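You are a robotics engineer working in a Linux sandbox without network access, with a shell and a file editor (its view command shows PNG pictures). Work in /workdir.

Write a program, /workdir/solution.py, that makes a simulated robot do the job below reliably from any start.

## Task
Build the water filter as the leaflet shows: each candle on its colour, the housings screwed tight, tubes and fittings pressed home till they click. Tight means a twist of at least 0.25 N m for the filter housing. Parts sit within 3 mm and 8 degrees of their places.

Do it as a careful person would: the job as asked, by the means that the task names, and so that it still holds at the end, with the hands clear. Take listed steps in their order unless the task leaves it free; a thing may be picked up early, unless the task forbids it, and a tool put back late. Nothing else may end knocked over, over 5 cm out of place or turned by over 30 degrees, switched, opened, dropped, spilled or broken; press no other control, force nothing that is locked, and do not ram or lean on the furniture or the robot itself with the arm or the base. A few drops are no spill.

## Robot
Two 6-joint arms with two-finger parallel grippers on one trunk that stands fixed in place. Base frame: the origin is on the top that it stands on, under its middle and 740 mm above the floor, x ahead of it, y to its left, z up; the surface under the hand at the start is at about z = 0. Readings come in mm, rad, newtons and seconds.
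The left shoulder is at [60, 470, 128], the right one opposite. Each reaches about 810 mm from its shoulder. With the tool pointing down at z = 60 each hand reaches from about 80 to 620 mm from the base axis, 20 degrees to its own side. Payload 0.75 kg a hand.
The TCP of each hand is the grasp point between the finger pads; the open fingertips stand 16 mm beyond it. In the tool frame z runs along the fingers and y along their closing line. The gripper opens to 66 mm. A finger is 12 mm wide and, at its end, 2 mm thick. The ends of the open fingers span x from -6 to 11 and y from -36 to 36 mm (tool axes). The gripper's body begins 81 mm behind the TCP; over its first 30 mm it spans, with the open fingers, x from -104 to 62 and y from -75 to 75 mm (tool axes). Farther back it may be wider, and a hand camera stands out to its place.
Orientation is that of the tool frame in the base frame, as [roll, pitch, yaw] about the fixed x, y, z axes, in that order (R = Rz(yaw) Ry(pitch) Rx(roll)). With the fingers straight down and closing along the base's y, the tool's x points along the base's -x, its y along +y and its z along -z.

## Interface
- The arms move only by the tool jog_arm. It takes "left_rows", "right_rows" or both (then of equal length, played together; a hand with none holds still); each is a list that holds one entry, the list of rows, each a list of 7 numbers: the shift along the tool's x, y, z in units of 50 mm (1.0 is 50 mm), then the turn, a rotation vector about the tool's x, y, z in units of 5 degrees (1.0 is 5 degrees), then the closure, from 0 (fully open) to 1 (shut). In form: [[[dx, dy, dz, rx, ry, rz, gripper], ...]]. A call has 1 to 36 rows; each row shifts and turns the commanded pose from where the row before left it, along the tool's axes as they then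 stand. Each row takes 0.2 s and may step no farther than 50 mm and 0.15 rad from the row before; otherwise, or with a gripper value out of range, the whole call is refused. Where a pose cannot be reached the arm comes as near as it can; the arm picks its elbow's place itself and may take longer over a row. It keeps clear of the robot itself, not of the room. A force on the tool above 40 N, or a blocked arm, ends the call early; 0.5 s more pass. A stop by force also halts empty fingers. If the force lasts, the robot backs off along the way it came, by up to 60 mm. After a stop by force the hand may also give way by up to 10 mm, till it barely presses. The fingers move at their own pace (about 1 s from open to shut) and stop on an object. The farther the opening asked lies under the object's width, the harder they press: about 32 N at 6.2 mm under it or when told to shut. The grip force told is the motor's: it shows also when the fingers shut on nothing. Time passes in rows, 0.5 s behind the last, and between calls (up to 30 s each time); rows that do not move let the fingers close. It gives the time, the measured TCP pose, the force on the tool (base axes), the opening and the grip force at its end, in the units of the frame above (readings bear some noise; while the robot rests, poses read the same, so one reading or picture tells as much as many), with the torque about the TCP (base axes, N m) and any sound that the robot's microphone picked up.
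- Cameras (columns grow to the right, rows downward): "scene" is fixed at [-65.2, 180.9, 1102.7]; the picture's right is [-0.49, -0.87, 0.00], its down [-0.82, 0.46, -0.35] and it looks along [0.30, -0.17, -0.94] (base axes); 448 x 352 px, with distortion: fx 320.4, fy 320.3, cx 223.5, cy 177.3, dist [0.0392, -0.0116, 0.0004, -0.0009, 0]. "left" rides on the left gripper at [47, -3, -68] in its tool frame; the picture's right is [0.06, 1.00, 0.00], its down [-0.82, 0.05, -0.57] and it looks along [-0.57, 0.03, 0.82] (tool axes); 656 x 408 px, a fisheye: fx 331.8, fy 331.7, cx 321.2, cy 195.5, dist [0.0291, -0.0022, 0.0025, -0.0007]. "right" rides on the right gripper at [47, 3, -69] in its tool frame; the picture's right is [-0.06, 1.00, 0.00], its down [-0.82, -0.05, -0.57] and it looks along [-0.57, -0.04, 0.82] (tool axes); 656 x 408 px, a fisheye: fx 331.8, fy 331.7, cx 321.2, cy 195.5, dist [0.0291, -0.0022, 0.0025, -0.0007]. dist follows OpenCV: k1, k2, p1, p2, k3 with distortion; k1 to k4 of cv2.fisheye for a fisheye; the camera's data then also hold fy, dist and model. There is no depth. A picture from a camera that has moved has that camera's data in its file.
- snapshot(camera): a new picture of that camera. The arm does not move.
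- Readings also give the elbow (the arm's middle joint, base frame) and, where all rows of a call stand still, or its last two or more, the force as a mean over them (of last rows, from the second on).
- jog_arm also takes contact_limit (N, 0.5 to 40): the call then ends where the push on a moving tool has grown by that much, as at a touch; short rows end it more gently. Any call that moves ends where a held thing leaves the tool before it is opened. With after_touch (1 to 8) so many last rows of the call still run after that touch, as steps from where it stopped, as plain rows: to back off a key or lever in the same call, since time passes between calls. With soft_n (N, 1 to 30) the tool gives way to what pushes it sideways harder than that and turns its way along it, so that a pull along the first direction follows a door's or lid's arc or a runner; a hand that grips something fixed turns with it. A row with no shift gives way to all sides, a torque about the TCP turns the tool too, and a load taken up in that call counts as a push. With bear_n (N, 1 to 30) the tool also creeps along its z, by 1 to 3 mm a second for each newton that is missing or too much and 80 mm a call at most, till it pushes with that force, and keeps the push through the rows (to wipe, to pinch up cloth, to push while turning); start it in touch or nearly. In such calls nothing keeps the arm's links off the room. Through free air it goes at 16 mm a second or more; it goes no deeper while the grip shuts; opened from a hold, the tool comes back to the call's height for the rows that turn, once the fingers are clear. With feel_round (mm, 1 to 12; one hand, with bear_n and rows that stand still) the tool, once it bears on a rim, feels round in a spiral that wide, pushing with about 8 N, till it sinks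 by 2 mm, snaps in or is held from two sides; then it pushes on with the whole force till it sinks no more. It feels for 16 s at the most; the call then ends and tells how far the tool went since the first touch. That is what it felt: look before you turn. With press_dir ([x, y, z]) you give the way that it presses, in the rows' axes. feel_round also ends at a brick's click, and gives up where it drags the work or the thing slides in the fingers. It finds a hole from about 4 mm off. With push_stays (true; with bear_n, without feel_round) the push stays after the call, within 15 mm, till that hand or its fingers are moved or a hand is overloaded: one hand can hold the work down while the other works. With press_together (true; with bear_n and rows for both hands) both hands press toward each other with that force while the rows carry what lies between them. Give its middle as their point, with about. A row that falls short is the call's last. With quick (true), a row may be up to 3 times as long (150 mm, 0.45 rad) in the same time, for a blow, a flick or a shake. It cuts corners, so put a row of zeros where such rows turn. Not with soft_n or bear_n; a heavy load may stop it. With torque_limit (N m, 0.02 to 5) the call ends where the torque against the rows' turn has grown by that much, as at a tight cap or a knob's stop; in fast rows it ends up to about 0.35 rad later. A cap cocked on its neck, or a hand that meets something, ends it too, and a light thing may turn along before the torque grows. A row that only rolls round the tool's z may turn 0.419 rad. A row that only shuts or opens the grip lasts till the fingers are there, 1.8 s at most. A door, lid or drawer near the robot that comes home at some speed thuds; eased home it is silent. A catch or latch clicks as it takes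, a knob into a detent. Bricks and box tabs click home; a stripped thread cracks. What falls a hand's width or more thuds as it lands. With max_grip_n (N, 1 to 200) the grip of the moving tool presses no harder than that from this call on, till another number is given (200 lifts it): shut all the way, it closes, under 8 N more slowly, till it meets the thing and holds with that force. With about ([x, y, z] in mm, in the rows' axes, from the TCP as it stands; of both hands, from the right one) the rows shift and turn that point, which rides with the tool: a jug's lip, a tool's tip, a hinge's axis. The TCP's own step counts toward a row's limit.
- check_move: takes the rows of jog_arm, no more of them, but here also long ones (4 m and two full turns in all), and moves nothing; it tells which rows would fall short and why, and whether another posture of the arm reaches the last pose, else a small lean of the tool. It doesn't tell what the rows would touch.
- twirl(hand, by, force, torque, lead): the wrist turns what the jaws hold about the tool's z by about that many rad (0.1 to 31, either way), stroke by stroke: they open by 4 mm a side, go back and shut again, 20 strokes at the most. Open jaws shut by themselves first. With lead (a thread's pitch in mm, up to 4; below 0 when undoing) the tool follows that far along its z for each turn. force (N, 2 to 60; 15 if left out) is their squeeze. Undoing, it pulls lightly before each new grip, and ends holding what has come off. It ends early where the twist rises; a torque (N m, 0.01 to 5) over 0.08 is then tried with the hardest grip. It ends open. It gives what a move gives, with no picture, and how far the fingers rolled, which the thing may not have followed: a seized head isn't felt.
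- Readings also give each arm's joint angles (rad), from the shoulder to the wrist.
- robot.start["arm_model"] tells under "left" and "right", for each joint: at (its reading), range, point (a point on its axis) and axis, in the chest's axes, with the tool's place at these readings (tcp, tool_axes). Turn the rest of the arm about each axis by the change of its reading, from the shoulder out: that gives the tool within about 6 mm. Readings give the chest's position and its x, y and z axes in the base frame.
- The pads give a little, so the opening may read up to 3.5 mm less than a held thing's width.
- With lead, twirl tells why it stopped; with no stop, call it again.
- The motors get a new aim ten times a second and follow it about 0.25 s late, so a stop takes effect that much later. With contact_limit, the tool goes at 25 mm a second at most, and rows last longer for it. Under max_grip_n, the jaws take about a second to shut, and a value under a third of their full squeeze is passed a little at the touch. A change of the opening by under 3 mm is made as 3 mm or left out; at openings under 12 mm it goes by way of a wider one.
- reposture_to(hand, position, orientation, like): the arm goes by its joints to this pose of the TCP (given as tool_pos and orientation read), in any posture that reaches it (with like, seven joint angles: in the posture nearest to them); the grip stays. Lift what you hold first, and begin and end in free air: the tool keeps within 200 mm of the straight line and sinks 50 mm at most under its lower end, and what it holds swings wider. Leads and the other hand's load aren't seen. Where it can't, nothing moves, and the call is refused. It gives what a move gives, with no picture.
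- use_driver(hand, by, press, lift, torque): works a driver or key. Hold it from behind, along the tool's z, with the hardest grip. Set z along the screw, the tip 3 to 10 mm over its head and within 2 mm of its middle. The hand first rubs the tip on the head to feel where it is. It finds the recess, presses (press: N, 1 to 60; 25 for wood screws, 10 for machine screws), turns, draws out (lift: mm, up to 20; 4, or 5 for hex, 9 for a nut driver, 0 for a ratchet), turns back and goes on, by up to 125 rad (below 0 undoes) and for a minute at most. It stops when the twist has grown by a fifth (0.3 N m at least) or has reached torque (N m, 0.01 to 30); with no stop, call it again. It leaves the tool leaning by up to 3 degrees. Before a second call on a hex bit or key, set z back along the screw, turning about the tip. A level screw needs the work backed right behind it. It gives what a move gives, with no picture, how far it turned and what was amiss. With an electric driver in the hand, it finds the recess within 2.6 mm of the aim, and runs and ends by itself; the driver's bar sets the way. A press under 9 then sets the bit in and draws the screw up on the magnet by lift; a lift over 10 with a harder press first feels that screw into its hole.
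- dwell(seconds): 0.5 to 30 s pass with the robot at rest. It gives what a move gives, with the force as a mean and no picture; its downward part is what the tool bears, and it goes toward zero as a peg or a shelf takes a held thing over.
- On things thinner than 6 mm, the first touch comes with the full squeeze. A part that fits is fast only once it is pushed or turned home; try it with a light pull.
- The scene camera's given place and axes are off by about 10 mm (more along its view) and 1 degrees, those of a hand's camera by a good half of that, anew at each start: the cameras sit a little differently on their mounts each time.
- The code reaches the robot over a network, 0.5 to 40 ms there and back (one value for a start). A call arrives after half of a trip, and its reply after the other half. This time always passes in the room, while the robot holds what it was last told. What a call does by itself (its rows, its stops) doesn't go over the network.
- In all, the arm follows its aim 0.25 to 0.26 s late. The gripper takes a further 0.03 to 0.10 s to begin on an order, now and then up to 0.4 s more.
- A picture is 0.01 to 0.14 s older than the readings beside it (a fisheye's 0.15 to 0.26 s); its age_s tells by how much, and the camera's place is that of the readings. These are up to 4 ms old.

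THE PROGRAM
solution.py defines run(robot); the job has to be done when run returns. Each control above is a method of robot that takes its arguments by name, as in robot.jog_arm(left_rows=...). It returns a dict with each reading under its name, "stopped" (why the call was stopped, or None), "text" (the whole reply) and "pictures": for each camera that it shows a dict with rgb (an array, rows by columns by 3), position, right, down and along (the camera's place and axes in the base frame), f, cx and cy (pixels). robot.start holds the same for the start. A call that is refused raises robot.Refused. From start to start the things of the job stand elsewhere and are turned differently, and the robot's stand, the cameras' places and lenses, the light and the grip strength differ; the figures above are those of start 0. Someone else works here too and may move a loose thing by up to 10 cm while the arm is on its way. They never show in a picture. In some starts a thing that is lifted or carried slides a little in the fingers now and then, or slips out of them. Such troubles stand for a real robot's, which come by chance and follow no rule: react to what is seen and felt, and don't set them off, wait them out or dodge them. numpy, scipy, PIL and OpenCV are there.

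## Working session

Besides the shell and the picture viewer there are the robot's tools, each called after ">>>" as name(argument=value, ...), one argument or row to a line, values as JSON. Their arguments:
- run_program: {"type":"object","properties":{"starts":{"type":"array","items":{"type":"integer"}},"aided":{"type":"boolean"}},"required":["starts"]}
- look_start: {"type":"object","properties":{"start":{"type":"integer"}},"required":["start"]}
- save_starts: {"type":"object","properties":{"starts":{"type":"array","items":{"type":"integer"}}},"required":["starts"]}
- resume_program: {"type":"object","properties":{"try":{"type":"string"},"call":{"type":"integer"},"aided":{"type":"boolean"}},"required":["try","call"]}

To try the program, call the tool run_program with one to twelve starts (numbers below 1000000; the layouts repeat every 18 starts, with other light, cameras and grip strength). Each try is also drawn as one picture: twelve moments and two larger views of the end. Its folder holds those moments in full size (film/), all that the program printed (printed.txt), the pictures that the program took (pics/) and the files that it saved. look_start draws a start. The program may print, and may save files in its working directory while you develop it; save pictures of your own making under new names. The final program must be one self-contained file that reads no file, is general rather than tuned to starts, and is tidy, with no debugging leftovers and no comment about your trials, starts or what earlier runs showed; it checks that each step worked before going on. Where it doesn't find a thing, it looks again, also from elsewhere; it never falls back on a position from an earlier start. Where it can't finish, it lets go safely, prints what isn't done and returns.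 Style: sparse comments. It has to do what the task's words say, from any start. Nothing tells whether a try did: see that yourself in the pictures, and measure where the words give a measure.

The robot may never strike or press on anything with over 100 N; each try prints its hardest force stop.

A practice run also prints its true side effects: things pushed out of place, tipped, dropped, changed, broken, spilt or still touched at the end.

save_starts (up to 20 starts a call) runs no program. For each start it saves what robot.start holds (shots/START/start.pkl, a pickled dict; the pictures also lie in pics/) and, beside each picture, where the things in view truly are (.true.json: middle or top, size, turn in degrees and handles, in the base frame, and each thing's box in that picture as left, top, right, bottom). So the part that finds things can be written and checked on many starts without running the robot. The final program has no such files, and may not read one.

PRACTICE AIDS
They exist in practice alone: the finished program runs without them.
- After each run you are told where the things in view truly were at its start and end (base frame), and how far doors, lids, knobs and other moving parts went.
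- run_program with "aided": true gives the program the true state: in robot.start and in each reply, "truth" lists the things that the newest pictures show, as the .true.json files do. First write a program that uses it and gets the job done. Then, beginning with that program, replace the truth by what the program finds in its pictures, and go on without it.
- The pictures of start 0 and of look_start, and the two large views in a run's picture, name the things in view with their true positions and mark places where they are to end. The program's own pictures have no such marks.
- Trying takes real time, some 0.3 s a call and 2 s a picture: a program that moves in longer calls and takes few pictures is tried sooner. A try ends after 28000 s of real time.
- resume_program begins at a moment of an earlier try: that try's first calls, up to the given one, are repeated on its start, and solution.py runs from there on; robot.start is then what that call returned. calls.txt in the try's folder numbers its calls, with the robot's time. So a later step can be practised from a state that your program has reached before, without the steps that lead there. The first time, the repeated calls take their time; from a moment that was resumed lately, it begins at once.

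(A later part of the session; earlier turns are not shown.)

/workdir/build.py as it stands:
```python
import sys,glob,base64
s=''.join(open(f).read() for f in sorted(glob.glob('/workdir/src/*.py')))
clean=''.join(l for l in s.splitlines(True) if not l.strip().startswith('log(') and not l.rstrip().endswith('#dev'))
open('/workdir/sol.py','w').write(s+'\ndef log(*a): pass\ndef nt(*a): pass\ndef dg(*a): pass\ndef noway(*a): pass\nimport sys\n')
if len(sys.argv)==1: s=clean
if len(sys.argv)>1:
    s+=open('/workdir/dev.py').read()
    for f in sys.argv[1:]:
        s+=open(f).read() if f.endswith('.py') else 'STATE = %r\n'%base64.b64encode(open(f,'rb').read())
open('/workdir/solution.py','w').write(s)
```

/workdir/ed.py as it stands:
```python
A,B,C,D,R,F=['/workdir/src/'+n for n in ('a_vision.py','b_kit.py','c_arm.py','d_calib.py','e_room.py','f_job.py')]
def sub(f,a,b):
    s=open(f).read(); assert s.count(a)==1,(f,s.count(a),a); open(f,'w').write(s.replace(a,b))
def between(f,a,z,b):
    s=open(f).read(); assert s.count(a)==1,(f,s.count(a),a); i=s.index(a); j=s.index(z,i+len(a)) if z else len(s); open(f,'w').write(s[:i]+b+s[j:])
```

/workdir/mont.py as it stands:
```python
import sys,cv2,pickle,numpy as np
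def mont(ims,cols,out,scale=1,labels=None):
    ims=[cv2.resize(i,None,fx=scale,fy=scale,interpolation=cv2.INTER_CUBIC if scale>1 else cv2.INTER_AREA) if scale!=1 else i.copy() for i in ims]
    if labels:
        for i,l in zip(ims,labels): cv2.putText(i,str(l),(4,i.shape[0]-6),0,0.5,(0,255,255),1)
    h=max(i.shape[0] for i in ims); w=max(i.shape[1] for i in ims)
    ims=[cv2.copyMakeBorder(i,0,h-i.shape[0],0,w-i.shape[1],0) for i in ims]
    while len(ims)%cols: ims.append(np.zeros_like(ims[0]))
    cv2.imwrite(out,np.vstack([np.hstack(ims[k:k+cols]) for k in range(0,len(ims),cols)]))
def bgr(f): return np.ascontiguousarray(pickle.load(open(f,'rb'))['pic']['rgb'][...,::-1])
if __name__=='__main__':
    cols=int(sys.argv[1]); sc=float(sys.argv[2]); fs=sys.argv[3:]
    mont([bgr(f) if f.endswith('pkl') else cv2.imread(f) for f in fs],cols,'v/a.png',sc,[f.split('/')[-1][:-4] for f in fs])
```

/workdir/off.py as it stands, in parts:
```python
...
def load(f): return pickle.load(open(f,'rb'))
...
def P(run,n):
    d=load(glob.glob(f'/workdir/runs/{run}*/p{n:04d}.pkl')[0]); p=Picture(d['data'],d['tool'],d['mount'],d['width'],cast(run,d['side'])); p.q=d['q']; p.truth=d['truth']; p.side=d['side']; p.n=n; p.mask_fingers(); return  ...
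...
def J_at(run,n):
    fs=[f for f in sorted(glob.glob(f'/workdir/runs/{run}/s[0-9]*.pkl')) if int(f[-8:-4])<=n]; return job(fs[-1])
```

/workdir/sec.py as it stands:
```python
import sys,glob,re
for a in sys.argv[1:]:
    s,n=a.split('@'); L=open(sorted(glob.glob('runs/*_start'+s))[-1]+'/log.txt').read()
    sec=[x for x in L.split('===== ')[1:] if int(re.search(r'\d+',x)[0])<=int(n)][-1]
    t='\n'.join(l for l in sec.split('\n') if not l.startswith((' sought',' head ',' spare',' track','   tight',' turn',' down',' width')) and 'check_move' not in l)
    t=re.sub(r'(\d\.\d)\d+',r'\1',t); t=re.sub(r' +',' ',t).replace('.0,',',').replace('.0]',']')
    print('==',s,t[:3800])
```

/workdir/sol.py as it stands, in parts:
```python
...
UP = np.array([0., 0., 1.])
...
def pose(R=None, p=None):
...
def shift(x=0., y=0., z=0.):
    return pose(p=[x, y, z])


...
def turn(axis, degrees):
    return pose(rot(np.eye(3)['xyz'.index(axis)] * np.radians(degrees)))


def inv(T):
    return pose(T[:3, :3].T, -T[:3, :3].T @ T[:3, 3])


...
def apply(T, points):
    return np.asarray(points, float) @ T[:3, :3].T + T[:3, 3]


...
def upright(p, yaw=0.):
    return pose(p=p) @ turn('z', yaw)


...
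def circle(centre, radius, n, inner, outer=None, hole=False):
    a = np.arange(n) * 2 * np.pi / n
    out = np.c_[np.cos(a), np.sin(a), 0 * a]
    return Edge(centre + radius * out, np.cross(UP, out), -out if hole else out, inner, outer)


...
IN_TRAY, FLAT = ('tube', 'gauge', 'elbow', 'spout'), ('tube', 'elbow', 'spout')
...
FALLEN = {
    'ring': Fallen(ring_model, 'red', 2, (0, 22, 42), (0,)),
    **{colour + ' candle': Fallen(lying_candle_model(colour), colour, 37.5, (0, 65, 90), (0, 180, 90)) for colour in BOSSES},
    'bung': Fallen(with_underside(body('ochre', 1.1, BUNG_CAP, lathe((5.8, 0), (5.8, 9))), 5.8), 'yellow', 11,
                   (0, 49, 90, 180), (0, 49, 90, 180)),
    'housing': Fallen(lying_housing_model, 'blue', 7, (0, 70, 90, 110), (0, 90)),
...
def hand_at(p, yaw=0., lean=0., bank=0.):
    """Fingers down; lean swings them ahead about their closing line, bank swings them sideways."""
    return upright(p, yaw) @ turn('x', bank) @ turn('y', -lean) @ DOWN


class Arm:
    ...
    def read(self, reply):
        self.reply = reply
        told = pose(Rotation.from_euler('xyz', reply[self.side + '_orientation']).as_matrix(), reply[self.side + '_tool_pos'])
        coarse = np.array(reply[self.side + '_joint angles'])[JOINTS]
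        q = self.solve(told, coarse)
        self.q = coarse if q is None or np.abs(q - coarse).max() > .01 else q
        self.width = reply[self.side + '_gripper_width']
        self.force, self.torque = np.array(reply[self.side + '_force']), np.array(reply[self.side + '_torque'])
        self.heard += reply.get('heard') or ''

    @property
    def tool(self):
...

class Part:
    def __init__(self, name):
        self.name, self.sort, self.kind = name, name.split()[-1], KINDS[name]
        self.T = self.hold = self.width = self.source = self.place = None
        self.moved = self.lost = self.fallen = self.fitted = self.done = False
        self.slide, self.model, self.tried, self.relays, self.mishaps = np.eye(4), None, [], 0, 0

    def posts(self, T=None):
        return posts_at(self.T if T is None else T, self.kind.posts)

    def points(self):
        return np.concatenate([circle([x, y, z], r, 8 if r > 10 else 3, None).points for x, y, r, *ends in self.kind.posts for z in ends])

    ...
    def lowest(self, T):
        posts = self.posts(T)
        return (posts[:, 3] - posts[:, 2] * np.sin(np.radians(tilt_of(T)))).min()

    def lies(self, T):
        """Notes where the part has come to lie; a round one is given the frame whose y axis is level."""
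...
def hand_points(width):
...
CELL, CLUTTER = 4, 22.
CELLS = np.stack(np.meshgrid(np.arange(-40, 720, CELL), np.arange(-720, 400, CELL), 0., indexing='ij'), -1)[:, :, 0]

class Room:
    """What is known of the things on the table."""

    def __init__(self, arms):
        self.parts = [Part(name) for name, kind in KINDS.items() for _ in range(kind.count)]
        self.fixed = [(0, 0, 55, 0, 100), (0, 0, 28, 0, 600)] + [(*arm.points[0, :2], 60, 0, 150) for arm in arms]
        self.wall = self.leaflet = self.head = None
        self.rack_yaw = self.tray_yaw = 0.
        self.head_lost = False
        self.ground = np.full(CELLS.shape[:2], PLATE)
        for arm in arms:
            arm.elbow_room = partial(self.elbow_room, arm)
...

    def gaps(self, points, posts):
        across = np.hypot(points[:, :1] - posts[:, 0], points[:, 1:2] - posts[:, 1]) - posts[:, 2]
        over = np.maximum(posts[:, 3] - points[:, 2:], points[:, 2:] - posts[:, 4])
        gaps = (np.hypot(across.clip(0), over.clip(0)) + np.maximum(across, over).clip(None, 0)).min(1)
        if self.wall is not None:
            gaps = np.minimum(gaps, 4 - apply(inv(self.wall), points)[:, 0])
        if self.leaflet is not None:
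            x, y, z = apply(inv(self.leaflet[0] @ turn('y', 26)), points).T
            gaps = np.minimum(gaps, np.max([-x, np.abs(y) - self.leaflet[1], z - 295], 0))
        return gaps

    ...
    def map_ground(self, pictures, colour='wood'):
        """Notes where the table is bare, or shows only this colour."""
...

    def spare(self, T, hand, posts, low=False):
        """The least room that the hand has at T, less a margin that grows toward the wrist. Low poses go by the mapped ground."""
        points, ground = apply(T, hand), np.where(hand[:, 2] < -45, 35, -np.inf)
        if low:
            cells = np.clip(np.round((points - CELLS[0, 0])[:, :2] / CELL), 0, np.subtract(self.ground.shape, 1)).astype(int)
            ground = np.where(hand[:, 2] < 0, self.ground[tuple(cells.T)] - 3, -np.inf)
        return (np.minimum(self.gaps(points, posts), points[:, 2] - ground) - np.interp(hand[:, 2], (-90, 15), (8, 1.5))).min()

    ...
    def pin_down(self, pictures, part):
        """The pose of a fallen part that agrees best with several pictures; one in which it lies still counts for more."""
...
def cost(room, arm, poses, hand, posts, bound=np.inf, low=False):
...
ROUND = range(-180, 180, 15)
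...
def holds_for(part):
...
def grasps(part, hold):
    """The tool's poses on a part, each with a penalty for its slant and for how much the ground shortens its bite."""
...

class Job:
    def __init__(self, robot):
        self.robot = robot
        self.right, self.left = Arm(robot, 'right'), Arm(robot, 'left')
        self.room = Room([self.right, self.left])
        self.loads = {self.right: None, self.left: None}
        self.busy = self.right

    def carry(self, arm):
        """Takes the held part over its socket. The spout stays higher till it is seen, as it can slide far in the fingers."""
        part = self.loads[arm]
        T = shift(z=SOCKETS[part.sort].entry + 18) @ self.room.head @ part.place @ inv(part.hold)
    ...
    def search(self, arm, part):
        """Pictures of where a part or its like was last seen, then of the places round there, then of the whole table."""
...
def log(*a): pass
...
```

View /workdir/v/a.png

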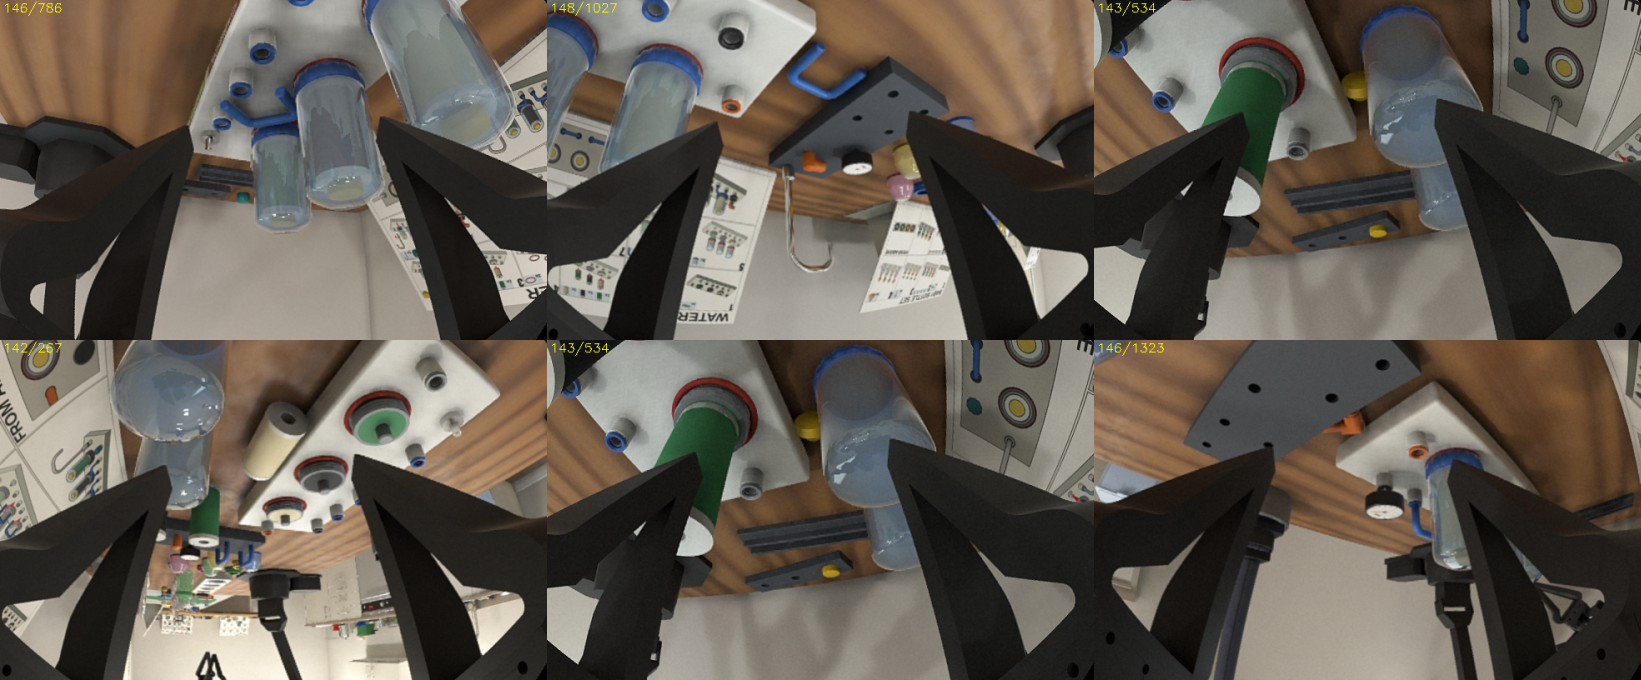

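```bash
cd /workdir && grep -n '=====' runs/039_start140/log.txt | tail -6; python3 sec.py 140@1400 | tail -22 | cut -c1-150;  python3 sec.py 140@1480 | tail -25 | cut -c1-150
```

```text
571:===== fetch spout 1420
576:===== fetch spout 1430
581:===== fetch spout 1441
595:===== elbow 1480 2599.4
637:===== spout 1556 2738.7
656:===== knob 1579 2766.0
 in [-1.5 1.5 17.9 0.4 -0.1 0.2] [0. 4.5 6. ]
 #1371 t=2430 jog_arm stopped in row 5 (right hand): it sank and bears again, or is held from two sides ['the right tool went since the first touch: [
 felt [ 0.8 0.0 1.3 0.6 -0.8 1] [-0.2 0.8 3.7]
 hand 1373 [ 0.0 0.0 -0.1 0.0 0.3 0] 102 102
 seen [ 1.1 0.0 1.4 0.7 -1.1 1] TRUE [265, -71] z[31, 74] tilt 2 yaw -171.0
 lies 1389 [258.3 -61.6 30.1] 1.4 30.0 371 564 TRUE [264, -71] z[31, 73] tilt 0 yaw -171.0
 plan right 9 lean 10 from [ 0.0 -0.1 -0.9] to [ 0.1 0.0 -0.9] 39
 at [ 0.7 0.0 -0.2 -0.2 -0.1 -0] [ 3.3 9.5 -0.1]
 hand 1405 [ 0.1 -0.0 -0.4 -0.3 1.8 0.1] 83 85
 over 1407 [-0.1 0.1 20.9 -0.3 -0.3 0] TRUE [263, -71] z[50, 93] tilt 1 yaw -94.0
 in [ 0.2 -0.5 15.9 0.1 0.1 -0.2] [-0.6 0. 1.8]
 in [ 0.6 -0.5 10.5 -0.3 -0.0 -0.3] [ 0.5 -0.4 2.1]
 hand 1411 [ 0.0 0. -0.0 -0.2 0.0 0.1] 85 85
 seen [ 0.3 -0.4 10.4 -0.1 0.1 -0.4] TRUE [263, -72] z[40, 83] tilt 1 yaw -95.0
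 press 12 [ 0.1 -0.0 1.6 0.1 -0.1 0.2] [ 0.1 -3.3 9.8] TRUE [263, -72] z[31, 74] tilt 2 yaw -94.0
 press 16 [ 0.1 -0.2 1.3 -0.0 0.0 -0.1] [ 1.8 1.3 11.1] TRUE [263, -72] z[30, 74] tilt 1 yaw -94.0
 press 20 [ 0.1 -0.3 1.3 -0.0 0.0 -0.3] [ 3.5 5.2 17.1] TRUE [263, -72] z[30, 73] tilt 1 yaw -95.0
 #1416 t=2498 jog_arm ['heard: snap']
 press 24 [ 0.4 0.3 0.2 0.2 0.2 -0.5] [ 1. 1.5 26.5] snap TRUE [264, -71] z[30, 72] tilt 0 yaw -95.0
 AFTER snap 1419 TRUE [264, -71] z[30, 72] tilt 0 yaw -95.0
STATE 1420

 plan left 50 lean 50 from [ 0.3 0.5 -0.7] to [ 0.7 -0. -0.6] 30
 at [-0.3 -0.6 0.7 0.0 0.2 -0] [-0.2 -1.9 2.7]
 hand 1524 [ 0.3 -0.0 -1.2 0.1 1.2 -0.2] 55 65
 over 1532 [-0.6 0.0 20.5 -0.0 0.2 -0.3] TRUE [332, -41] z[50, 92] tilt 1 yaw -94.0
 in [ 1.1 -1.5 23.5 -0.7 -0.3 0] [-2.6 9.8 0.9]
 #1534 t=2698 jog_arm ['the left tool went since the first touch: [-1.3, -3.9, -0.3]']
 felt [ 2.6 -9.9 18.0 -1.7 -1.9 -1] [-1.3 -4.7 9.3]
 hand 1536 [ 0.2 0.1 -0.2 0.0 -0.9 -0.3 ] 47 67
 seen [ 2.0 -10.3 18.3 -1.9 -1.0 -0.9] TRUE [334, -50] z[48, 89] tilt 1 yaw -95.0
 hand 1540 [ 0.2 -0.0 -0.3 0.0 -0.2 -0.1] 55 66
 over 1544 [ 0.4 0.1 22.3 -0.2 -0.5 -0.2] TRUE [333, -40] z[52, 94] tilt 1 yaw -95.0
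 in [-0.6 -0.3 19.9 -0.4 -0.1 -0.1] [-2.1 10.8 0.6]
 #1546 t=2726 jog_arm ['the left tool went since the first touch: [-1.4, 1.8, -0.6]']
 felt [ 0.6 -0.2 1.3 -3.1 -1.9 1.7] [ 5.4 -6.5 8.6]
 hand 1548 [-0.0 0.1 0.0 0.0 0.3 -0] 49 67
 seen [ 0.8 -0.3 1.2 -3.1 -2.3 1.8] TRUE [332, -39] z[30, 73] tilt 3 yaw -93.0
 press 12 [ 0.7 -0.4 1.2 -3.1 -2.3 1.9] [ 1.3 2.5 12.8] TRUE [332, -39] z[30, 73] tilt 3 yaw -93.0
 press 16 [ 0.6 -0.5 1.1 -3.2 -2.2 1.9 ] [ 1.7 1.7 16.6] TRUE [332, -40] z[30, 73] tilt 3 yaw -93.0
 press 20 [ 0.5 -0.6 0.9 -3.4 -1.9 1.8] [ 2.3 3.4 16.8] TRUE [332, -39] z[30, 72] tilt 3 yaw -93.0
 #1552 t=2732 jog_arm ['heard: snap']
 press 24 [ 0.5 -0.4 0.4 -3.3 -1.5 2.1] [ 3.5 7.4 23.1] snap TRUE [332, -39] z[29, 72] tilt 2 yaw -93.0
 #1553 t=2735 jog_arm ['heard: pop']
 AFTER snap 1555 TRUE [333, -40] z[30, 73] tilt 3 yaw -148.0
STATE 1556
```

```bash
cd /workdir && python3 sec.py 145@1199 | head -42 | cut -c1-150; grep -E 'head again|=====' runs/039_start145/log.txt | tail -5| cut -c1-150;  grep -E 'head again|=====' runs/039_start146/log.txt | tail -20 | cut -c1-120
```

```text
== 145 spout 1199 1762.9
 rolled 1203 [ -3.3 3.6 1.2 1.4 -3.2 -44.5] 58 108 not 39
 hand 1203 [ -3.3 3.6 1.2 1.4 -3.2 -44.5] 58 108
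 rolled 1206 [ -2.2 -0.7 -0.0 -23.6 3.2 3.7 ] 54 106 not 50
 hand 1206 [ 4.9 -0.0 4.1 -0.3 0.7 0.2] 50 120
 over 1210 [ 0.6 0.0 21.0 -0.0 0.2 0] 
 in [ 0.3 0.3 17.3 -0.1 0.0 0.3] [0.4 1.6 2.3]
 #1212 t=1801 jog_arm ['the right tool went since the first touch: [-1.5, -4, -5.9]']
 felt [ 0.7 4.2 -12.9 -0.3 -0.8 -0.5] [-4.6 -5.1 8.2]
 rolled 1214 [-1.9 0.4 -2.4 8.5 2.0 3.8] 58 123 not 43
 hand 1214 [-1.9 0.4 -2.4 8.5 2.0 3.8] 58 123
 seen [ -6.9 5.0 -10.4 1.7 6.5 -6.3] 
 rolled 1218 [-4.9 -1.1 -0.9 8.0 12.6 7] 54 122 not 45
 hand 1218 [ 2.3 -3.8 -0.1 -0.0 20.8 0.7 ] 45 103
 over 1223 [ 0.4 0.3 21.0 0.0 -0.0 -0.2] 
 in [-0.4 -0.4 15.8 -0.0 0.2 -0] [0.4 0.6 2. ]
 in [ 0.2 0.0 12.4 -0.1 0.0 0.2] [0.7 0.6 2.4]
 rolled 1227 [-1.2 0.0 2.1 -3.8 -6.5 -4.3] 60 118 not 54
 hand 1227 [ -0.7 -0.0 0.6 0. -10.6 -0] 54 115
 seen [ 5.0 -7.7 11.8 -6.9 -5.3 -5.4] 
 rolled 1231 [ -2.5 0.5 0.0 0.4 1.3 -20.5] 55 116 not 40
 hand 1231 [ -2.5 0.5 0.0 0.4 1.3 -20.5] 55 116
 over 1233 [ 1.8 -0.2 21.4 0.5 0.1 -0.2] 
 in [ 0.8 1.2 15.5 0.3 -0.3 -0] [ 1.3 -0.2 2.5]
 in [-0.3 -1.0 10.7 -0.4 0.1 0] [ 0.6 -0.4 3.6]
 rolled 1237 [ 11.5 -16.0 8.2 1.2 9.1 -3.2] 64 122 not 63
 hand 1237 [ 11.8 -15.6 6.3 1.3 6.0 -1.1] 63 121
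 seen [-5.4 6.8 -9.1 2.8 3.1 4.4] 
 rolled 1241 [-9.6 -0.1 4.4 5.3 9.3 9.3] 40 117 not 32
 hand 1241 [-1.6 0.0 -1.9 -1.0 4.8 1.5] 32 118
 TROUBLE 1241 the spout sits badly in the fingers
 lay 1243 [ 207.8 -327.5 8.5 ] 90.0
 rolled 1246 [-7.5 2.3 1.0 1.3 3.7 5] 43 125 not 50
 hand 1246 [-4.3 -0.1 -0.2 0.2 -1.6 -0.4] 50 121
 #1247 t=1852 jog_arm stopped in row 9 (right hand): the force on the tool changed by as much as was asked []
 confirm 1254 [-3.6 -1.1 0.2 1.4 0.2 4.2] 41 116
 confirm 1257 [-13.2 0.1 -0.2 0.0 2.0 -2.4] 21 90
 lies 1269 [ 139.6 -338.7 3.6] 76.2 -4.5 205 451 
 plan right 14 lean 52 from [ 0.1 -0.5 -0.8] to [-0.7 0. -0.6] 8
 at [-0.3 -0.6 0.3 0.1 0.1 -0.1] [-0.1 2.3 5.3]
 rolled 1286 [ 2.8 -0.2 3.5 -1.2 -17.5 -1.1] 29 52 not 32
 hand 1286 [ -0.3 0.1 -0.3 0.1 -22.1 0.3 ] 32 57
===== fetch spout 1159
===== elbow 1162 1707.0
===== spout 1199 1762.9
===== knob 1654 2671.0
 head again 1679 [-88.79  -4.51   1.31   0.06  -0.13 -11.34] 159 305
===== fetch spout 1184
===== fetch spout 1218
===== fetch spout 1242
===== fetch spout 1251
===== fetch spout 1276
===== elbow 1292 2197.1
===== spout 1654 2787.9
 head again 1692 [-42.15 -18.52  -0.29   0.05   0.01   4.05] 80 495
===== knob 2052 3577.3
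 head again 2101 [-67.23  55.29   0.01  -0.03  -0.02  -3.27] 64 444
 head again 2110 [-88.52  54.17  -0.06  -0.    -0.01  10.3 ] 70 473
 head again 2149 [-61.99  54.86   0.22  -0.03  -0.06  -6.45] 74 473
 head again 2197 [-72.04 -34.3   -0.28   0.     0.03 -15.42] 75 454
 head again 2240 [-85.73  54.4   -0.06   0.    -0.01   8.54] 81 474
 head again 2286 [-61.81  54.64   0.13  -0.05  -0.04  -6.5 ] 68 468
 head again 2328 [-72.41 -34.6    0.01  -0.05  -0.01   8.55] 80 453
 head again 2371 [-59.5   54.95  -0.    -0.02  -0.04  -7.72] 71 470
 head again 2380 [-85.64  54.37   0.05  -0.03  -0.01   8.59] 79 471
 head again 2419 [-84.86  54.6    0.08  -0.05  -0.03   8.28] 79 464
 head again 2428 [-84.89  54.8   -0.14  -0.    -0.04   8.52] 83 472
```

```bash
cd /workdir && grep -h -o "heard: [a-z, ]*" runs/0[23]*/log.txt | sort | uniq -c; grep -B3 -A3 "heard:.*pop" runs/0[23]*/log.txt | grep -v 039_start140 | cut -c6-190 | head -60; awk '/===== fetch spout/{f=1} /===== elbow/{f=0} f' runs/039_start145/log.txt | grep -v check_move | cut -c1-150 | head -30
```

```text
      2 heard: pop
    632 heard: snap
    156 heard: thud
      8 heard: thud, thud

039_start146/log.txt- spare 9.7
039_start146/log.txt- TROUBLE 1715 the spout sits badly in the fingers
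039_start146/log.txt- lay 1717 [ 251.49 -246.74    8.5 ] 90.0
039_start146/log.txt:   #1718 t=2897 jog_arm stopped in row 14 (right hand): the force on the tool passed its limit at 40 N (the readings are from after the stop) ['heard: pop']
039_start146/log.txt- TROUBLE 1718 the right arm was stopped on its way
039_start146/log.txt- lay 1720 [ 251.49 -246.74    8.5 ] 90.0
039_start146/log.txt-   #1721 t=2902 jog_arm stopped in row 8 (right hand): the force on the tool passed its limit at 52 N (the readings are from after the stop) []
===== fetch spout 1125
 turn spout 45 0
 plan left 7 lean 42 from [ 0.65 -0.18 -0.74] to [ 0.61  0.3  -0.74] 8
 track 1133 [-0.1  -0.93  0.19 -0.04  0.01  0.  ] 52 56
 track 1136 [-0.31 -0.07  0.49 -0.05  0.02 -0.  ] 50 55
 at [-0.48  0.27  0.61 -0.09 -0.2  -0.07] [-4.1  6.7  1.1]
 width 8.1 32.3
 confirm 1145 [-2.33  1.4   1.39 -2.11  1.05 -0.93] 85 102
 plan right 9 lean 42 from [ 0.66  0.19 -0.73] to [-0.61  0.28 -0.74] 8
 track 1149 [-2.23 -2.65 -0.13 -0.02  0.    0.  ] 49 55
 track 1152 [ 1.36  0.53 -0.06 -0.02 -0.02  0.  ] 49 55
 at [-0.43 -0.3   0.83  0.23  0.18 -0.01] [ -2.5 -12.    0.8]
 width 8.1 31.9
 FORCED DROP 1156 [ 289.82 -319.8    88.56]
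 TROUBLE 1157 dropped
===== fetch spout 1159
 rolled 1162 [ -4.59   1.79   4.03  -4.03   0.21 -10.63] 45 118 not 36
 hand 1162 [-1.88  0.27 10.18  1.56 -9.16 -1.27] 36 121
```

```bash
cd /workdir && grep -n -E "POSTS|^KINDS|^FALLEN|^FLAT|^IN_TRAY|^PLATE|Kind = |Fallen = " src/*.py | cut -c1-170; sed -n '/^KINDS/,/^FLAT/p' src/b_kit.py | cut -c1-200 | head -60; cat off.py
```

```text
src/b_kit.py:6:PLATE, DISC, COLLET = 30., 44., 47.8
src/b_kit.py:8:IN_TRAY, FLAT = ('tube', 'gauge', 'elbow', 'spout'), ('tube', 'elbow', 'spout')
src/b_kit.py:11:HEAD_POSTS = ([(0, y, 23.5, PLATE, DISC) for y in BOSSES.values()] + [(0, y, 6, DISC, 56) for y in BOSSES.values()] +
src/b_kit.py:13:PLATE_POSTS = [(x, y, 24, -9, PLATE - 3) for x in (-68, -25, 18) for y in np.linspace(-148, 148, 11)]
src/b_kit.py:116:Kind = namedtuple('Kind', 'count model rest mark posts yaws nudges whole', defaults=([0], [], None))
src/b_kit.py:117:KINDS = {
src/b_kit.py:164:Fallen = namedtuple('Fallen', 'model colour middle tilts rests backs', defaults=[()])
src/b_kit.py:165:FALLEN = {
src/e_room.py:84:        return np.concatenate([self.fixed, posts_at(self.head, HEAD_POSTS), *(part.posts() for part in self.standing(without))])
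src/e_room.py:193:        return np.concatenate([self.fixed, posts_at(self.head, PLATE_POSTS), *others])
src/f_job.py:589:        screens = room.screens(part) + (list(posts_at(head, HEAD_POSTS)) if part.sort == 'ring' else [])
KINDS = {
    'ring': Kind(3, ring_model, shift(z=16), ('red', 2, disc(28.5, 23.8)), [(0, 0, 28, 0, 4)]),
    **{colour + ' candle': Kind(1, candle_model(colour), shift(), ('white', 75, disc(18.5, 5.9)), [(0, 0, 18.5, 0, 75)])
       for colour in BOSSES},
    'bung': Kind(3, body('ochre', 1.1, BUNG_CAP), shift(z=5), ('yellow', 14, disc(12.5)), [(0, 0, 5.5, 0, 9), (0, 0, 12, 9, 17)]),
    'housing': Kind(3, housing_model, shift(), ('glass', 88, disc(27)), [(0, 0, 28, 0, 100)]),
    'tube': Kind(2, body('blue', 1.3, *pipe(tube_path(17.5), 4.75)), shift(z=5), ('blue', 49, bar(-24, 24, 5)),
                 [(0, y, 5, 0 if abs(y) > 20 else 44, 53) for y in np.linspace(-25, 25, 7)], range(-90, 90, 15),
                 [shift(y=8), shift(y=-8)], body('blue', 1., *pipe(tube_path(0), 4.75))),
    'gauge': Kind(1, gauge_model, shift(z=5), ('white', 42, disc(18.3)), [(0, 0, 5, 0, 27), (0, 0, 20, 27, 42)]),
    'elbow': Kind(1, elbow_model(*ELBOW), shift(z=4.5) @ turn('x', -4), ('orange', 33, bar(0, 15, 8)),
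                  [(0, 0, 5, 0, 21), (0, 0, 8, 21, 41), (0, 15, 8, 25, 41)], range(-180, 180, 30),
                  [shift(y=7) @ turn('z', yaw) @ shift(y=-7) for yaw in (180, 35, -35, 145, -145, 70, -70, 110, -110)],
                  elbow_model(*ELBOW, STEM)),
    'knob': Kind(1, knob_model, shift(), ('teal', 12, disc(14)), [(0, 0, 13.5, 0, 19)], [0], [turn('z', 12), turn('z', 24)]),
    'spout': Kind(1, shoulder_model, shift(z=5) @ turn('x', -2), None,
                  [(0, 0, 8.5, 0, 35), (0, 0, 5, 35, 135), *cloud(HOOK[::2], 5.5)], whole=spout_foot_model),
}


def with_underside(model, radius):
    return lambda eye: model(eye) + [circle([0, 0, 0], radius, 20, None)] * bool(unit(eye)[2] < -.25)


def lying_candle_model(colour):
    def model(eye):
        ends = outline([lathe((19, 0), (19, 75))], eye, 2, None)
        return [keep(ends, np.abs(ends.points[:, 2] - 37.5) > 34), *flanks(post(8, 67, 26), 18.5, eye, colour),
                seam(18.8, 4.8, -1, eye, colour), seam(18.8, 70.2, 1, eye, colour)]
    return model


def lying_housing_model(eye):
    edge = outline([DOME, lathe((28.2, 0), (28.2, 14))], eye, 2, None)
    return [keep(edge, edge.points[:, 2] > 19), keep(edge._replace(inner='blue'), edge.points[:, 2] < 13), seam(28, 14.2, 1, eye, 'blue')]


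def lying_gauge_model(eye):
    return [outline([lathe((20, 26.7), (20, 42))], eye, 2.5, None)] + gauge_model(eye)[:int(unit(eye - 42 * UP)[2] > .1)]


def lying_spout_model(eye):
    return [outline([COLLAR, STEM], eye, 2.5, 'grey'), *flanks(SPOUT[8:], 3.5, eye, 'grey')]


# How a part looks after a fall. colour, middle: its most telling patch and how far up it that lies; tilts: those to look for;
# rests: those at which it lies still on level ground; backs: how it looks from above when it is upside down.
Fallen = namedtuple('Fallen', 'model colour middle tilts rests backs', defaults=[()])
FALLEN = {
    'ring': Fallen(ring_model, 'red', 2, (0, 22, 42), (0,)),
    **{colour + ' candle': Fallen(lying_candle_model(colour), colour, 37.5, (0, 65, 90), (0, 180, 90)) for colour in BOSSES},
    'bung': Fallen(with_underside(body('ochre', 1.1, BUNG_CAP, lathe((5.8, 0), (5.8, 9))), 5.8), 'yellow', 11,
                   (0, 49, 90, 180), (0, 49, 90, 180)),
    'housing': Fallen(lying_housing_model, 'blue', 7, (0, 70, 90, 110), (0, 90)),
    'tube': Fallen(body('blue', 2., *pipe(tube_path(0), 4.75)), 'blue', 33, (0, 60, 90, 120), (90,)),
    'gauge': Fallen(with_underside(lying_gauge_model, 4.2), 'white', 42, (0, 58, 90), (58, 90, 180),
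                    [KINDS['gauge']._replace(rest=shift(z=42 + ground) @ DOWN, mark=('black', 29, disc(20))) for ground in (0, PLATE)]),
    'elbow': Fallen(body('orange', 1.3, *ELBOW, STEM), 'orange', 27, (0, 90, -90), (90,)),
    'knob': Fallen(with_underside(body('petrol', 1., KNOB), 3), 'teal', 9.5, (0, 90, 180), (0, 90, 180)),
    'spout': Fallen(lying_spout_model, 'wood', 90, (), (90,)),
from sol import *
import pickle,glob
from mont import mont
np.set_printoptions(precision=2, suppress=True, linewidth=200)
def load(f): return pickle.load(open(f,'rb'))
def dg(T):
    x = to_vec(T); return np.r_[x[:3], np.degrees(x[3:])]
_C={}
def cast(run,side):
    if (run,side) not in _C:
        ds=[d for d in map(load,sorted(glob.glob(f'/workdir/runs/{run}/p00[0-5]*.pkl'))) if d['side']==side][1:6]
        _C[run,side]=np.median([Picture(d['data'],0,0,0).cast for d in ds],0) if ds else None
    return _C[run,side]
def P(run,n):
    d=load(glob.glob(f'/workdir/runs/{run}*/p{n:04d}.pkl')[0]); p=Picture(d['data'],d['tool'],d['mount'],d['width'],cast(run,d['side'])); p.q=d['q']; p.truth=d['truth']; p.side=d['side']; p.n=n; p.mask_fingers(); return p
def show(p,items=(),scale=1,crop=None,reach=2):
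    im=cv2.resize(np.ascontiguousarray(p.data['rgb'][...,::-1]),None,fx=scale,fy=scale,interpolation=cv2.INTER_CUBIC)
    def dots(uv,col):
        for q in (np.asarray(uv).reshape(-1,2)+.5)*scale-.5:
            if 0<=q[0]<im.shape[1]-1 and 0<=q[1]<im.shape[0]-1: im[int(q[1]):int(q[1])+2,int(q[0]):int(q[0])+2]=col
    for T,model in items:
        Tc=inv(p.camera)@T
        if not callable(model): dots(p.project(apply(Tc,model)),(255,0,255)); continue
        for e in model(inv(Tc)[:3,3]):
            dots(p.project(apply(Tc,e.points)),(0,0,255)); dots(p.trace(Tc,e,reach)[1],(0,255,0))
    if crop is not None:
        c,h=crop; c=np.asarray(c,float)
        if len(c)==3: c=p.project(apply(inv(p.camera),c))
        im=cv2.getRectSubPix(im,(int(2*h*scale),int(2*h*scale)),tuple(float(round(v*scale))+.5 for v in c))
    cv2.putText(im,str(p.n),(3,14),0,.5,(0,255,255),1)
    return im
def rect(p,T,ax,ay,rx,ry,s=2,step=20):
    X,Y=np.meshgrid(np.arange(rx[0],rx[1],1/s),np.arange(ry[0],ry[1],1/s))
    Q=X[...,None]*np.array(ax,float)+Y[...,None]*np.array(ay,float)
    uv=p.project(apply(inv(p.camera)@T,Q)).astype(np.float32)
    im=cv2.remap(np.ascontiguousarray(p.data['rgb'][...,::-1]),uv,None,cv2.INTER_CUBIC)
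    ov=im.copy()
    for x in np.arange(np.ceil(rx[0]/step)*step,rx[1],step):
        u=int((x-rx[0])*s); cv2.line(ov,(u,0),(u,9999),(0,255,0),1); cv2.putText(im,'%d'%x,(u+1,10),0,.33,(0,0,255),1)
    for y in np.arange(np.ceil(ry[0]/step)*step,ry[1],step):
        v=int((y-ry[0])*s); cv2.line(ov,(0,v),(9999,v),(0,255,0),1); cv2.putText(im,'%d'%y,(1,v-1),0,.33,(0,0,255),1)
    return cv2.addWeighted(im,.8,ov,.2,0)
def job(f):
    n,arms,room,parts=load(glob.glob(f)[0]); J=Job.__new__(Job)
    for side in arms:
        a=Arm.__new__(Arm); vars(a).update(arms[side]); a.q=a.zero; a.width=66; setattr(J,side,a)
    J.room=Room([J.right,J.left]); vars(J.room).update(room)
    for p,d in zip(J.room.parts,parts): vars(p).update(d); p.name=p.name.replace('lost ',''); p.kind=KINDS[p.name]
    J.loads={J.right:None,J.left:None}; J.busy=J.right; J.robot=type('R',(),dict(n=0,t=0))
    return J
if __name__=='__main__':
    import sys
    mont([show(P(sys.argv[1],int(n))) for n in sys.argv[3:]],int(sys.argv[2]),'/workdir/v/a.png')
def J_at(run,n):
    fs=[f for f in sorted(glob.glob(f'/workdir/runs/{run}/s[0-9]*.pkl')) if int(f[-8:-4])<=n]; return job(fs[-1])
```

```bash
cd /workdir && cat > ge.py <<'EOF'
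import sys,glob,re,collections,pickle
rows=[]
for d in sorted(sum((glob.glob('runs/%s_*'%r) for r in sys.argv[1:]),[])):
    L=open(d+'/log.txt').read(); s=d.split('start')[1]
    for sec in L.split('===== ')[1:]:
        name=re.match(r'[a-z ]+',sec)[0].strip(); k=0
        for ch in sec.split('\n lies ')[1:]:
            m=re.search(r'\n plan (\w+) (\d+)',ch); n=int(ch.split()[0])
            if 'cannot be reached' in ch and not m: rows.append((d[5:],name,n,k,999,'unreach')); k+=1; continue
            if not m: continue
            t=re.search(r'TROUBLE \d+ (.*)',ch[m.end():]); ok=re.search(r'\n (hand|lay|rolled) ',ch[m.end():])
            good=ok and (not t or ok.start()<t.start())
            rows.append((d[5:],name,n,k,int(m[2]),'ok' if good else t[1][4:20] if t else '?')); k=0 if good else k+1
pickle.dump(rows,open('ge.pkl','wb'))
for lo,hi in ((0,30),(30,60),(60,80),(80,100),(100,130),(130,170),(170,250),(250,1000)):
    r=[x for x in rows if lo<=x[4]<hi and x[3]==0]; print(lo,hi,sum(x[5]=='ok' for x in r),len(r),[('%s/%d %s'%(x[0][9:],x[2],x[1].split()[-1])) for x in r if x[5]!='ok'] if lo>=60 else '')
EOF
python3 ge.py 029 031 034 038 039
```

```text
0 30 215 247 
30 60 75 100 
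60 80 61 72 ['50/1700 knob', '58/333 candle', '76/1089 elbow', '79/739 bung', '82/1288 elbow', '82/1524 knob', '83/1929 elbow', '120/587 bung', '134/1013 gauge', '139/1175 spout', '148/1027 tube']
80 100 20 27 ['50/819 bung', '81/934 elbow', '82/1443 knob', '117/271 candle', '131/860 gauge', '147/524 bung', '149/245 ring']
100 130 9 13 ['55/500 bung', '140/1162 gauge', '142/267 candle', '142/1485 tube']
130 170 8 13 ['80/675 candle', '120/226 candle', '136/93 ring', '140/230 candle', '146/1323 elbow']
170 250 6 15 ['59/856 tube', '75/1256 elbow', '82/474 bung', '84/977 tube', '115/332 candle', '117/474 candle', '120/810 bung', '143/534 bung', '146/786 tube']
250 1000 7 26 ['52/1372 elbow', '56/91 ring', '56/336 candle', '57/746 bung', '60/550 bung', '73/1043 bung', '73/1305 bung', '74/737 housing', '74/1637 elbow', '77/447 candle', '77/622 bung', '79/1311 elbow', '80/2033 knob', '110/330 candle', '110/673 bung', '110/1571 elbow', '111/930 elbow', '120/672 bung', '136/1824 spout']
```

```bash
cd /workdir && cat > wd.py <<'EOF'
from off import *
import sys,os
from multiprocessing import Pool
def mk(r):
    run,name,n=r[:3]; name=name.replace('fetch ','')
    try:
        J=J_at(run,n); ns=sorted(k for k in (int(f[-8:-4]) for f in glob.glob(f'runs/{run}/p[0-9]*.pkl')) if k<=n)[-4:]
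        ps=[P(run,k) for k in ns]
        parts=[p for p in J.room.parts if p.name==name and not p.done]
        if name!='bung': parts.sort(key=lambda p: np.inf if p.T is None else np.linalg.norm(p.T[:3,3]-J.right.points[1]))
        part=parts[0]; part.lost=True; part.hold=None
        best=J.room.pin_down(ps,part); J.room.map_ground(ps,FALLEN[name].colour)
        return r,J.room.parts.index(part),best.T,J.room.ground,best.hits/best.tried
    except Exception as e: print(r,repr(e))
if __name__=='__main__':
    rows=[r for r in load('ge.pkl') if r[3]==0 and r[5]!='ok' and (r[4]>=100 or r[2] in(1027,))]
    out=[x for x in Pool(2).map(mk,rows) if x]; pickle.dump(out,open('wd.pkl','wb')); print(len(out))
EOF
OMP_NUM_THREADS=1 timeout 570 python3 wd.py
```

```text
38
```

```bash
cd /workdir && cat > /tmp/p2.py <<'EOF'
import sys; sys.path.insert(0,'/workdir')
from ed import *
sub(R,'''    def gaps(self, points, posts):
        across = np.hypot(points[:, :1] - posts[:, 0], points[:, 1:2] - posts[:, 1]) - posts[:, 2]
        over = np.maximum(posts[:, 3] - points[:, 2:], points[:, 2:] - posts[:, 4])
        gaps = (np.hypot(across.clip(0), over.clip(0)) + np.maximum(across, over).clip(None, 0)).min(1)
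''','''    def gaps(self, points, posts):
        gaps = post_gaps(points, posts)
''')
sub(R,'''

class Part:
''','''

def post_gaps(points, posts):
    across = np.hypot(points[:, :1] - posts[:, 0], points[:, 1:2] - posts[:, 1]) - posts[:, 2]
    over = np.maximum(posts[:, 3] - points[:, 2:], points[:, 2:] - posts[:, 4])
    return (np.hypot(across.clip(0), over.clip(0)) + np.maximum(across, over).clip(None, 0)).min(1)


class Part:
''')
sub(R,'''

class Room:
''','''

def cells_under(points):
    return tuple(np.clip(np.round((points - CELLS[0, 0])[:, :2] / CELL), 0, np.subtract(CELLS.shape[:2], 1)).astype(int).T)


class Room:
''')
sub(R,'''            cells = np.clip(np.round((points - CELLS[0, 0])[:, :2] / CELL), 0, np.subtract(self.ground.shape, 1)).astype(int)
            ground = np.where(hand[:, 2] < 0, self.ground[tuple(cells.T)] - 3, -np.inf)
''','''            ground = np.where(hand[:, 2] < 0, self.ground[cells_under(points)] - 3, -np.inf)
''')
sub(R,'''    def spare(self, T, hand, posts, low=False):
''','''    def free_ways(self, part):
        """The level shifts that a fallen part can make without running into anything."""
        points, posts, solid = apply(part.T, part.points()), self.posts(part), np.uint8(self.ground > part.lowest(part.T) + 10)
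        cv2.fillConvexPoly(solid, cv2.convexHull(np.int32(cells_under(points)[::-1]).T.copy()), 0)
        depth = CELL * cv2.distanceTransform(solid, cv2.DIST_L2, 3)
        for heading in ROUND:
            ways = np.outer(range(0, 121, 10), turn('z', heading)[:3, 0])
            jams = np.array([max(depth[cells_under(points + way)].max() - 5, -self.gaps(points + way, posts).min(), 0) for way in ways])
            yield from ways[np.maximum.accumulate(jams) < jams[0] + 2][2::2]

    def spare(self, T, hand, posts, low=False):
''')
sub(F,'''

class Job:
''','''

def shoves(room, part, way):
    """Poses from which the shut fingertips meet a part when they go this way, each with a penalty for its slant and its offset."""
    heading, middle, body = np.degrees(np.arctan2(way[1], way[0])), part.middle(part.T)[:3, 3], np.array(part.kind.posts, float)
    for offset in (0, 8, -8, 16, -16):
        line = apply(upright(middle, heading), [(ahead, offset, 0) for ahead in range(-120, 60, 3)])
        grounds = np.maximum(room.ground[cells_under(line)], part.lowest(part.T))
        for k in range(1, len(line) - 6):
            tips = line[k:k + 6] * [1, 1, 0] + (grounds[k - 1:k + 4].max() + 3.5) * UP
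            gaps = post_gaps(apply(inv(part.T), tips), body)
            if gaps[:4].min() > 0 >= gaps[4] and gaps[0] > 6:
                for yaw, lean in product(range(0, 360, 30), (0, 20, -20)):
                    yield hand_at(tips[0] - 1.5 * UP, heading + yaw, lean) @ shift(-3.75, 0, -15), (offset / 4) ** 2 + (lean / 10) ** 2


def plan_shove(room, arm, part):
    """The best push that leaves a fallen part easier to take: the pose to begin from and the way to go; None if there is none."""
    posts, shut = room.posts(part), hand_points(0)
    takes = [(part.T @ G, hand_points(hold.opening)) for hold in holds_for(part) for G, _ in grasps(part, hold) if (part.T @ G)[2, 2] < -.9]

    def hardship(way):
        least = 900
        for A, hand in takes[::len(takes) // 12 + 1]:
            least = min(least, cost(room, arm, [pose(p=way) @ A], hand, posts, least, True))
        return least + np.linalg.norm(way) / 5

    bound, best = hardship(0 * UP) - 10, None
    for effort, way in sorted(((hardship(way), way) for way in room.free_ways(part)), key=lambda scored: scored[0])[:40]:
        way = way * min(1, 52 / np.linalg.norm(way))
        for T, penalty in shoves(room, part, way) if effort < bound else ():
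            stops = [T, pose(p=way) @ T, T @ shift(z=-45)]
            total = effort + penalty + 2 * cost(room, arm, stops, shut, posts, (bound - effort - penalty) / 2, True)
            if total < bound:
                bound, best = total, (T, way)
    log(' shove', hardship(0 * UP), bound, best and best[1])
    return best


class Job:
''')
sub(C,"        self.heard += reply.get('heard') or ''\n\n    @property","        self.listen(reply)\n\n    def listen(self, reply):\n        \"\"\"Gathers sounds; a fitting that pops out again has not clicked home.\"\"\"\n        self.heard = (self.heard + (reply.get('heard') or '')).split('pop')[-1]\n\n    @property")
sub(C,"        self.heard += reply.get('heard') or ''\n","        self.listen(reply)\n")
EOF
python3 /tmp/p2.py && python3 build.py exp.py && cat > wp.py <<'EOF'
from off import *
import sys,time,sol
from multiprocessing import Pool
def go(case):
    r,i,T,ground,share=case
    J=J_at(r[0],r[2]); R=J.room; R.ground=ground; part=R.parts[i]; part.hold=None; part.lies(T)
    arm=J.left if part.sort in IN_TRAY and T[1,3]>0 else J.right
    out=[]; sol.log=lambda *a: out.append(a); t=time.time()
    best=plan_shove(R,arm,part); t=time.time()-t
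    m=part.middle(part.T)[:3,3]; S=1.1; H=130
    X,Y=np.meshgrid(np.arange(-H,H,1/S),np.arange(-H,H,1/S)); pts=np.c_[m[0]-Y.ravel(),m[1]-X.ravel(),0*X.ravel()]
    g=ground[cells_under(pts)].reshape(X.shape); im=np.zeros((*X.shape,3),np.uint8); im[:]=(90,140,190); im[g==22]=(90,90,90); im[g==30]=(220,220,220)
    for z,c in ((40,(200,150,100)),(70,(160,60,20))):
        pts[:,2]=z; im[(R.gaps(pts,R.posts(part))<0).reshape(X.shape)]=c
    px=lambda p:(int((m[1]-p[1]+H)*S),int((m[0]-p[0]+H)*S))
    for p in apply(part.T,part.points()): cv2.circle(im,px(p),1,(0,0,255),-1)
    if best:
        A,way=best; tip=apply(A,[3.75,0,15]); cv2.arrowedLine(im,px(tip),px(tip+way),(0,255,0),1); cv2.line(im,px(apply(A,[0,-77,-90])),px(apply(A,[0,77,-90])),(0,0,0),1)
    cv2.putText(im,'%s/%d %s z%.0f'%(r[0][9:],r[2],part.sort,part.lowest(part.T)),(2,12),0,.45,(0,255,255),1)
    cv2.putText(im,'%d: %.0f>%.0f %s %.0fs'%(r[4],out[-1][1],out[-1][2],'z%.0f'%tip[2] if best else '',t),(2,26),0,.45,(0,255,255),1)
    return im
if __name__=='__main__':
    cs=load('wd.pkl')[int(sys.argv[1]):int(sys.argv[2])]
    mont(Pool(2).map(go,cs),6,'v/a.png',1)
EOF
OMP_NUM_THREADS=1 timeout 570 python3 wp.py 14 38
```

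```text
(no output)
```

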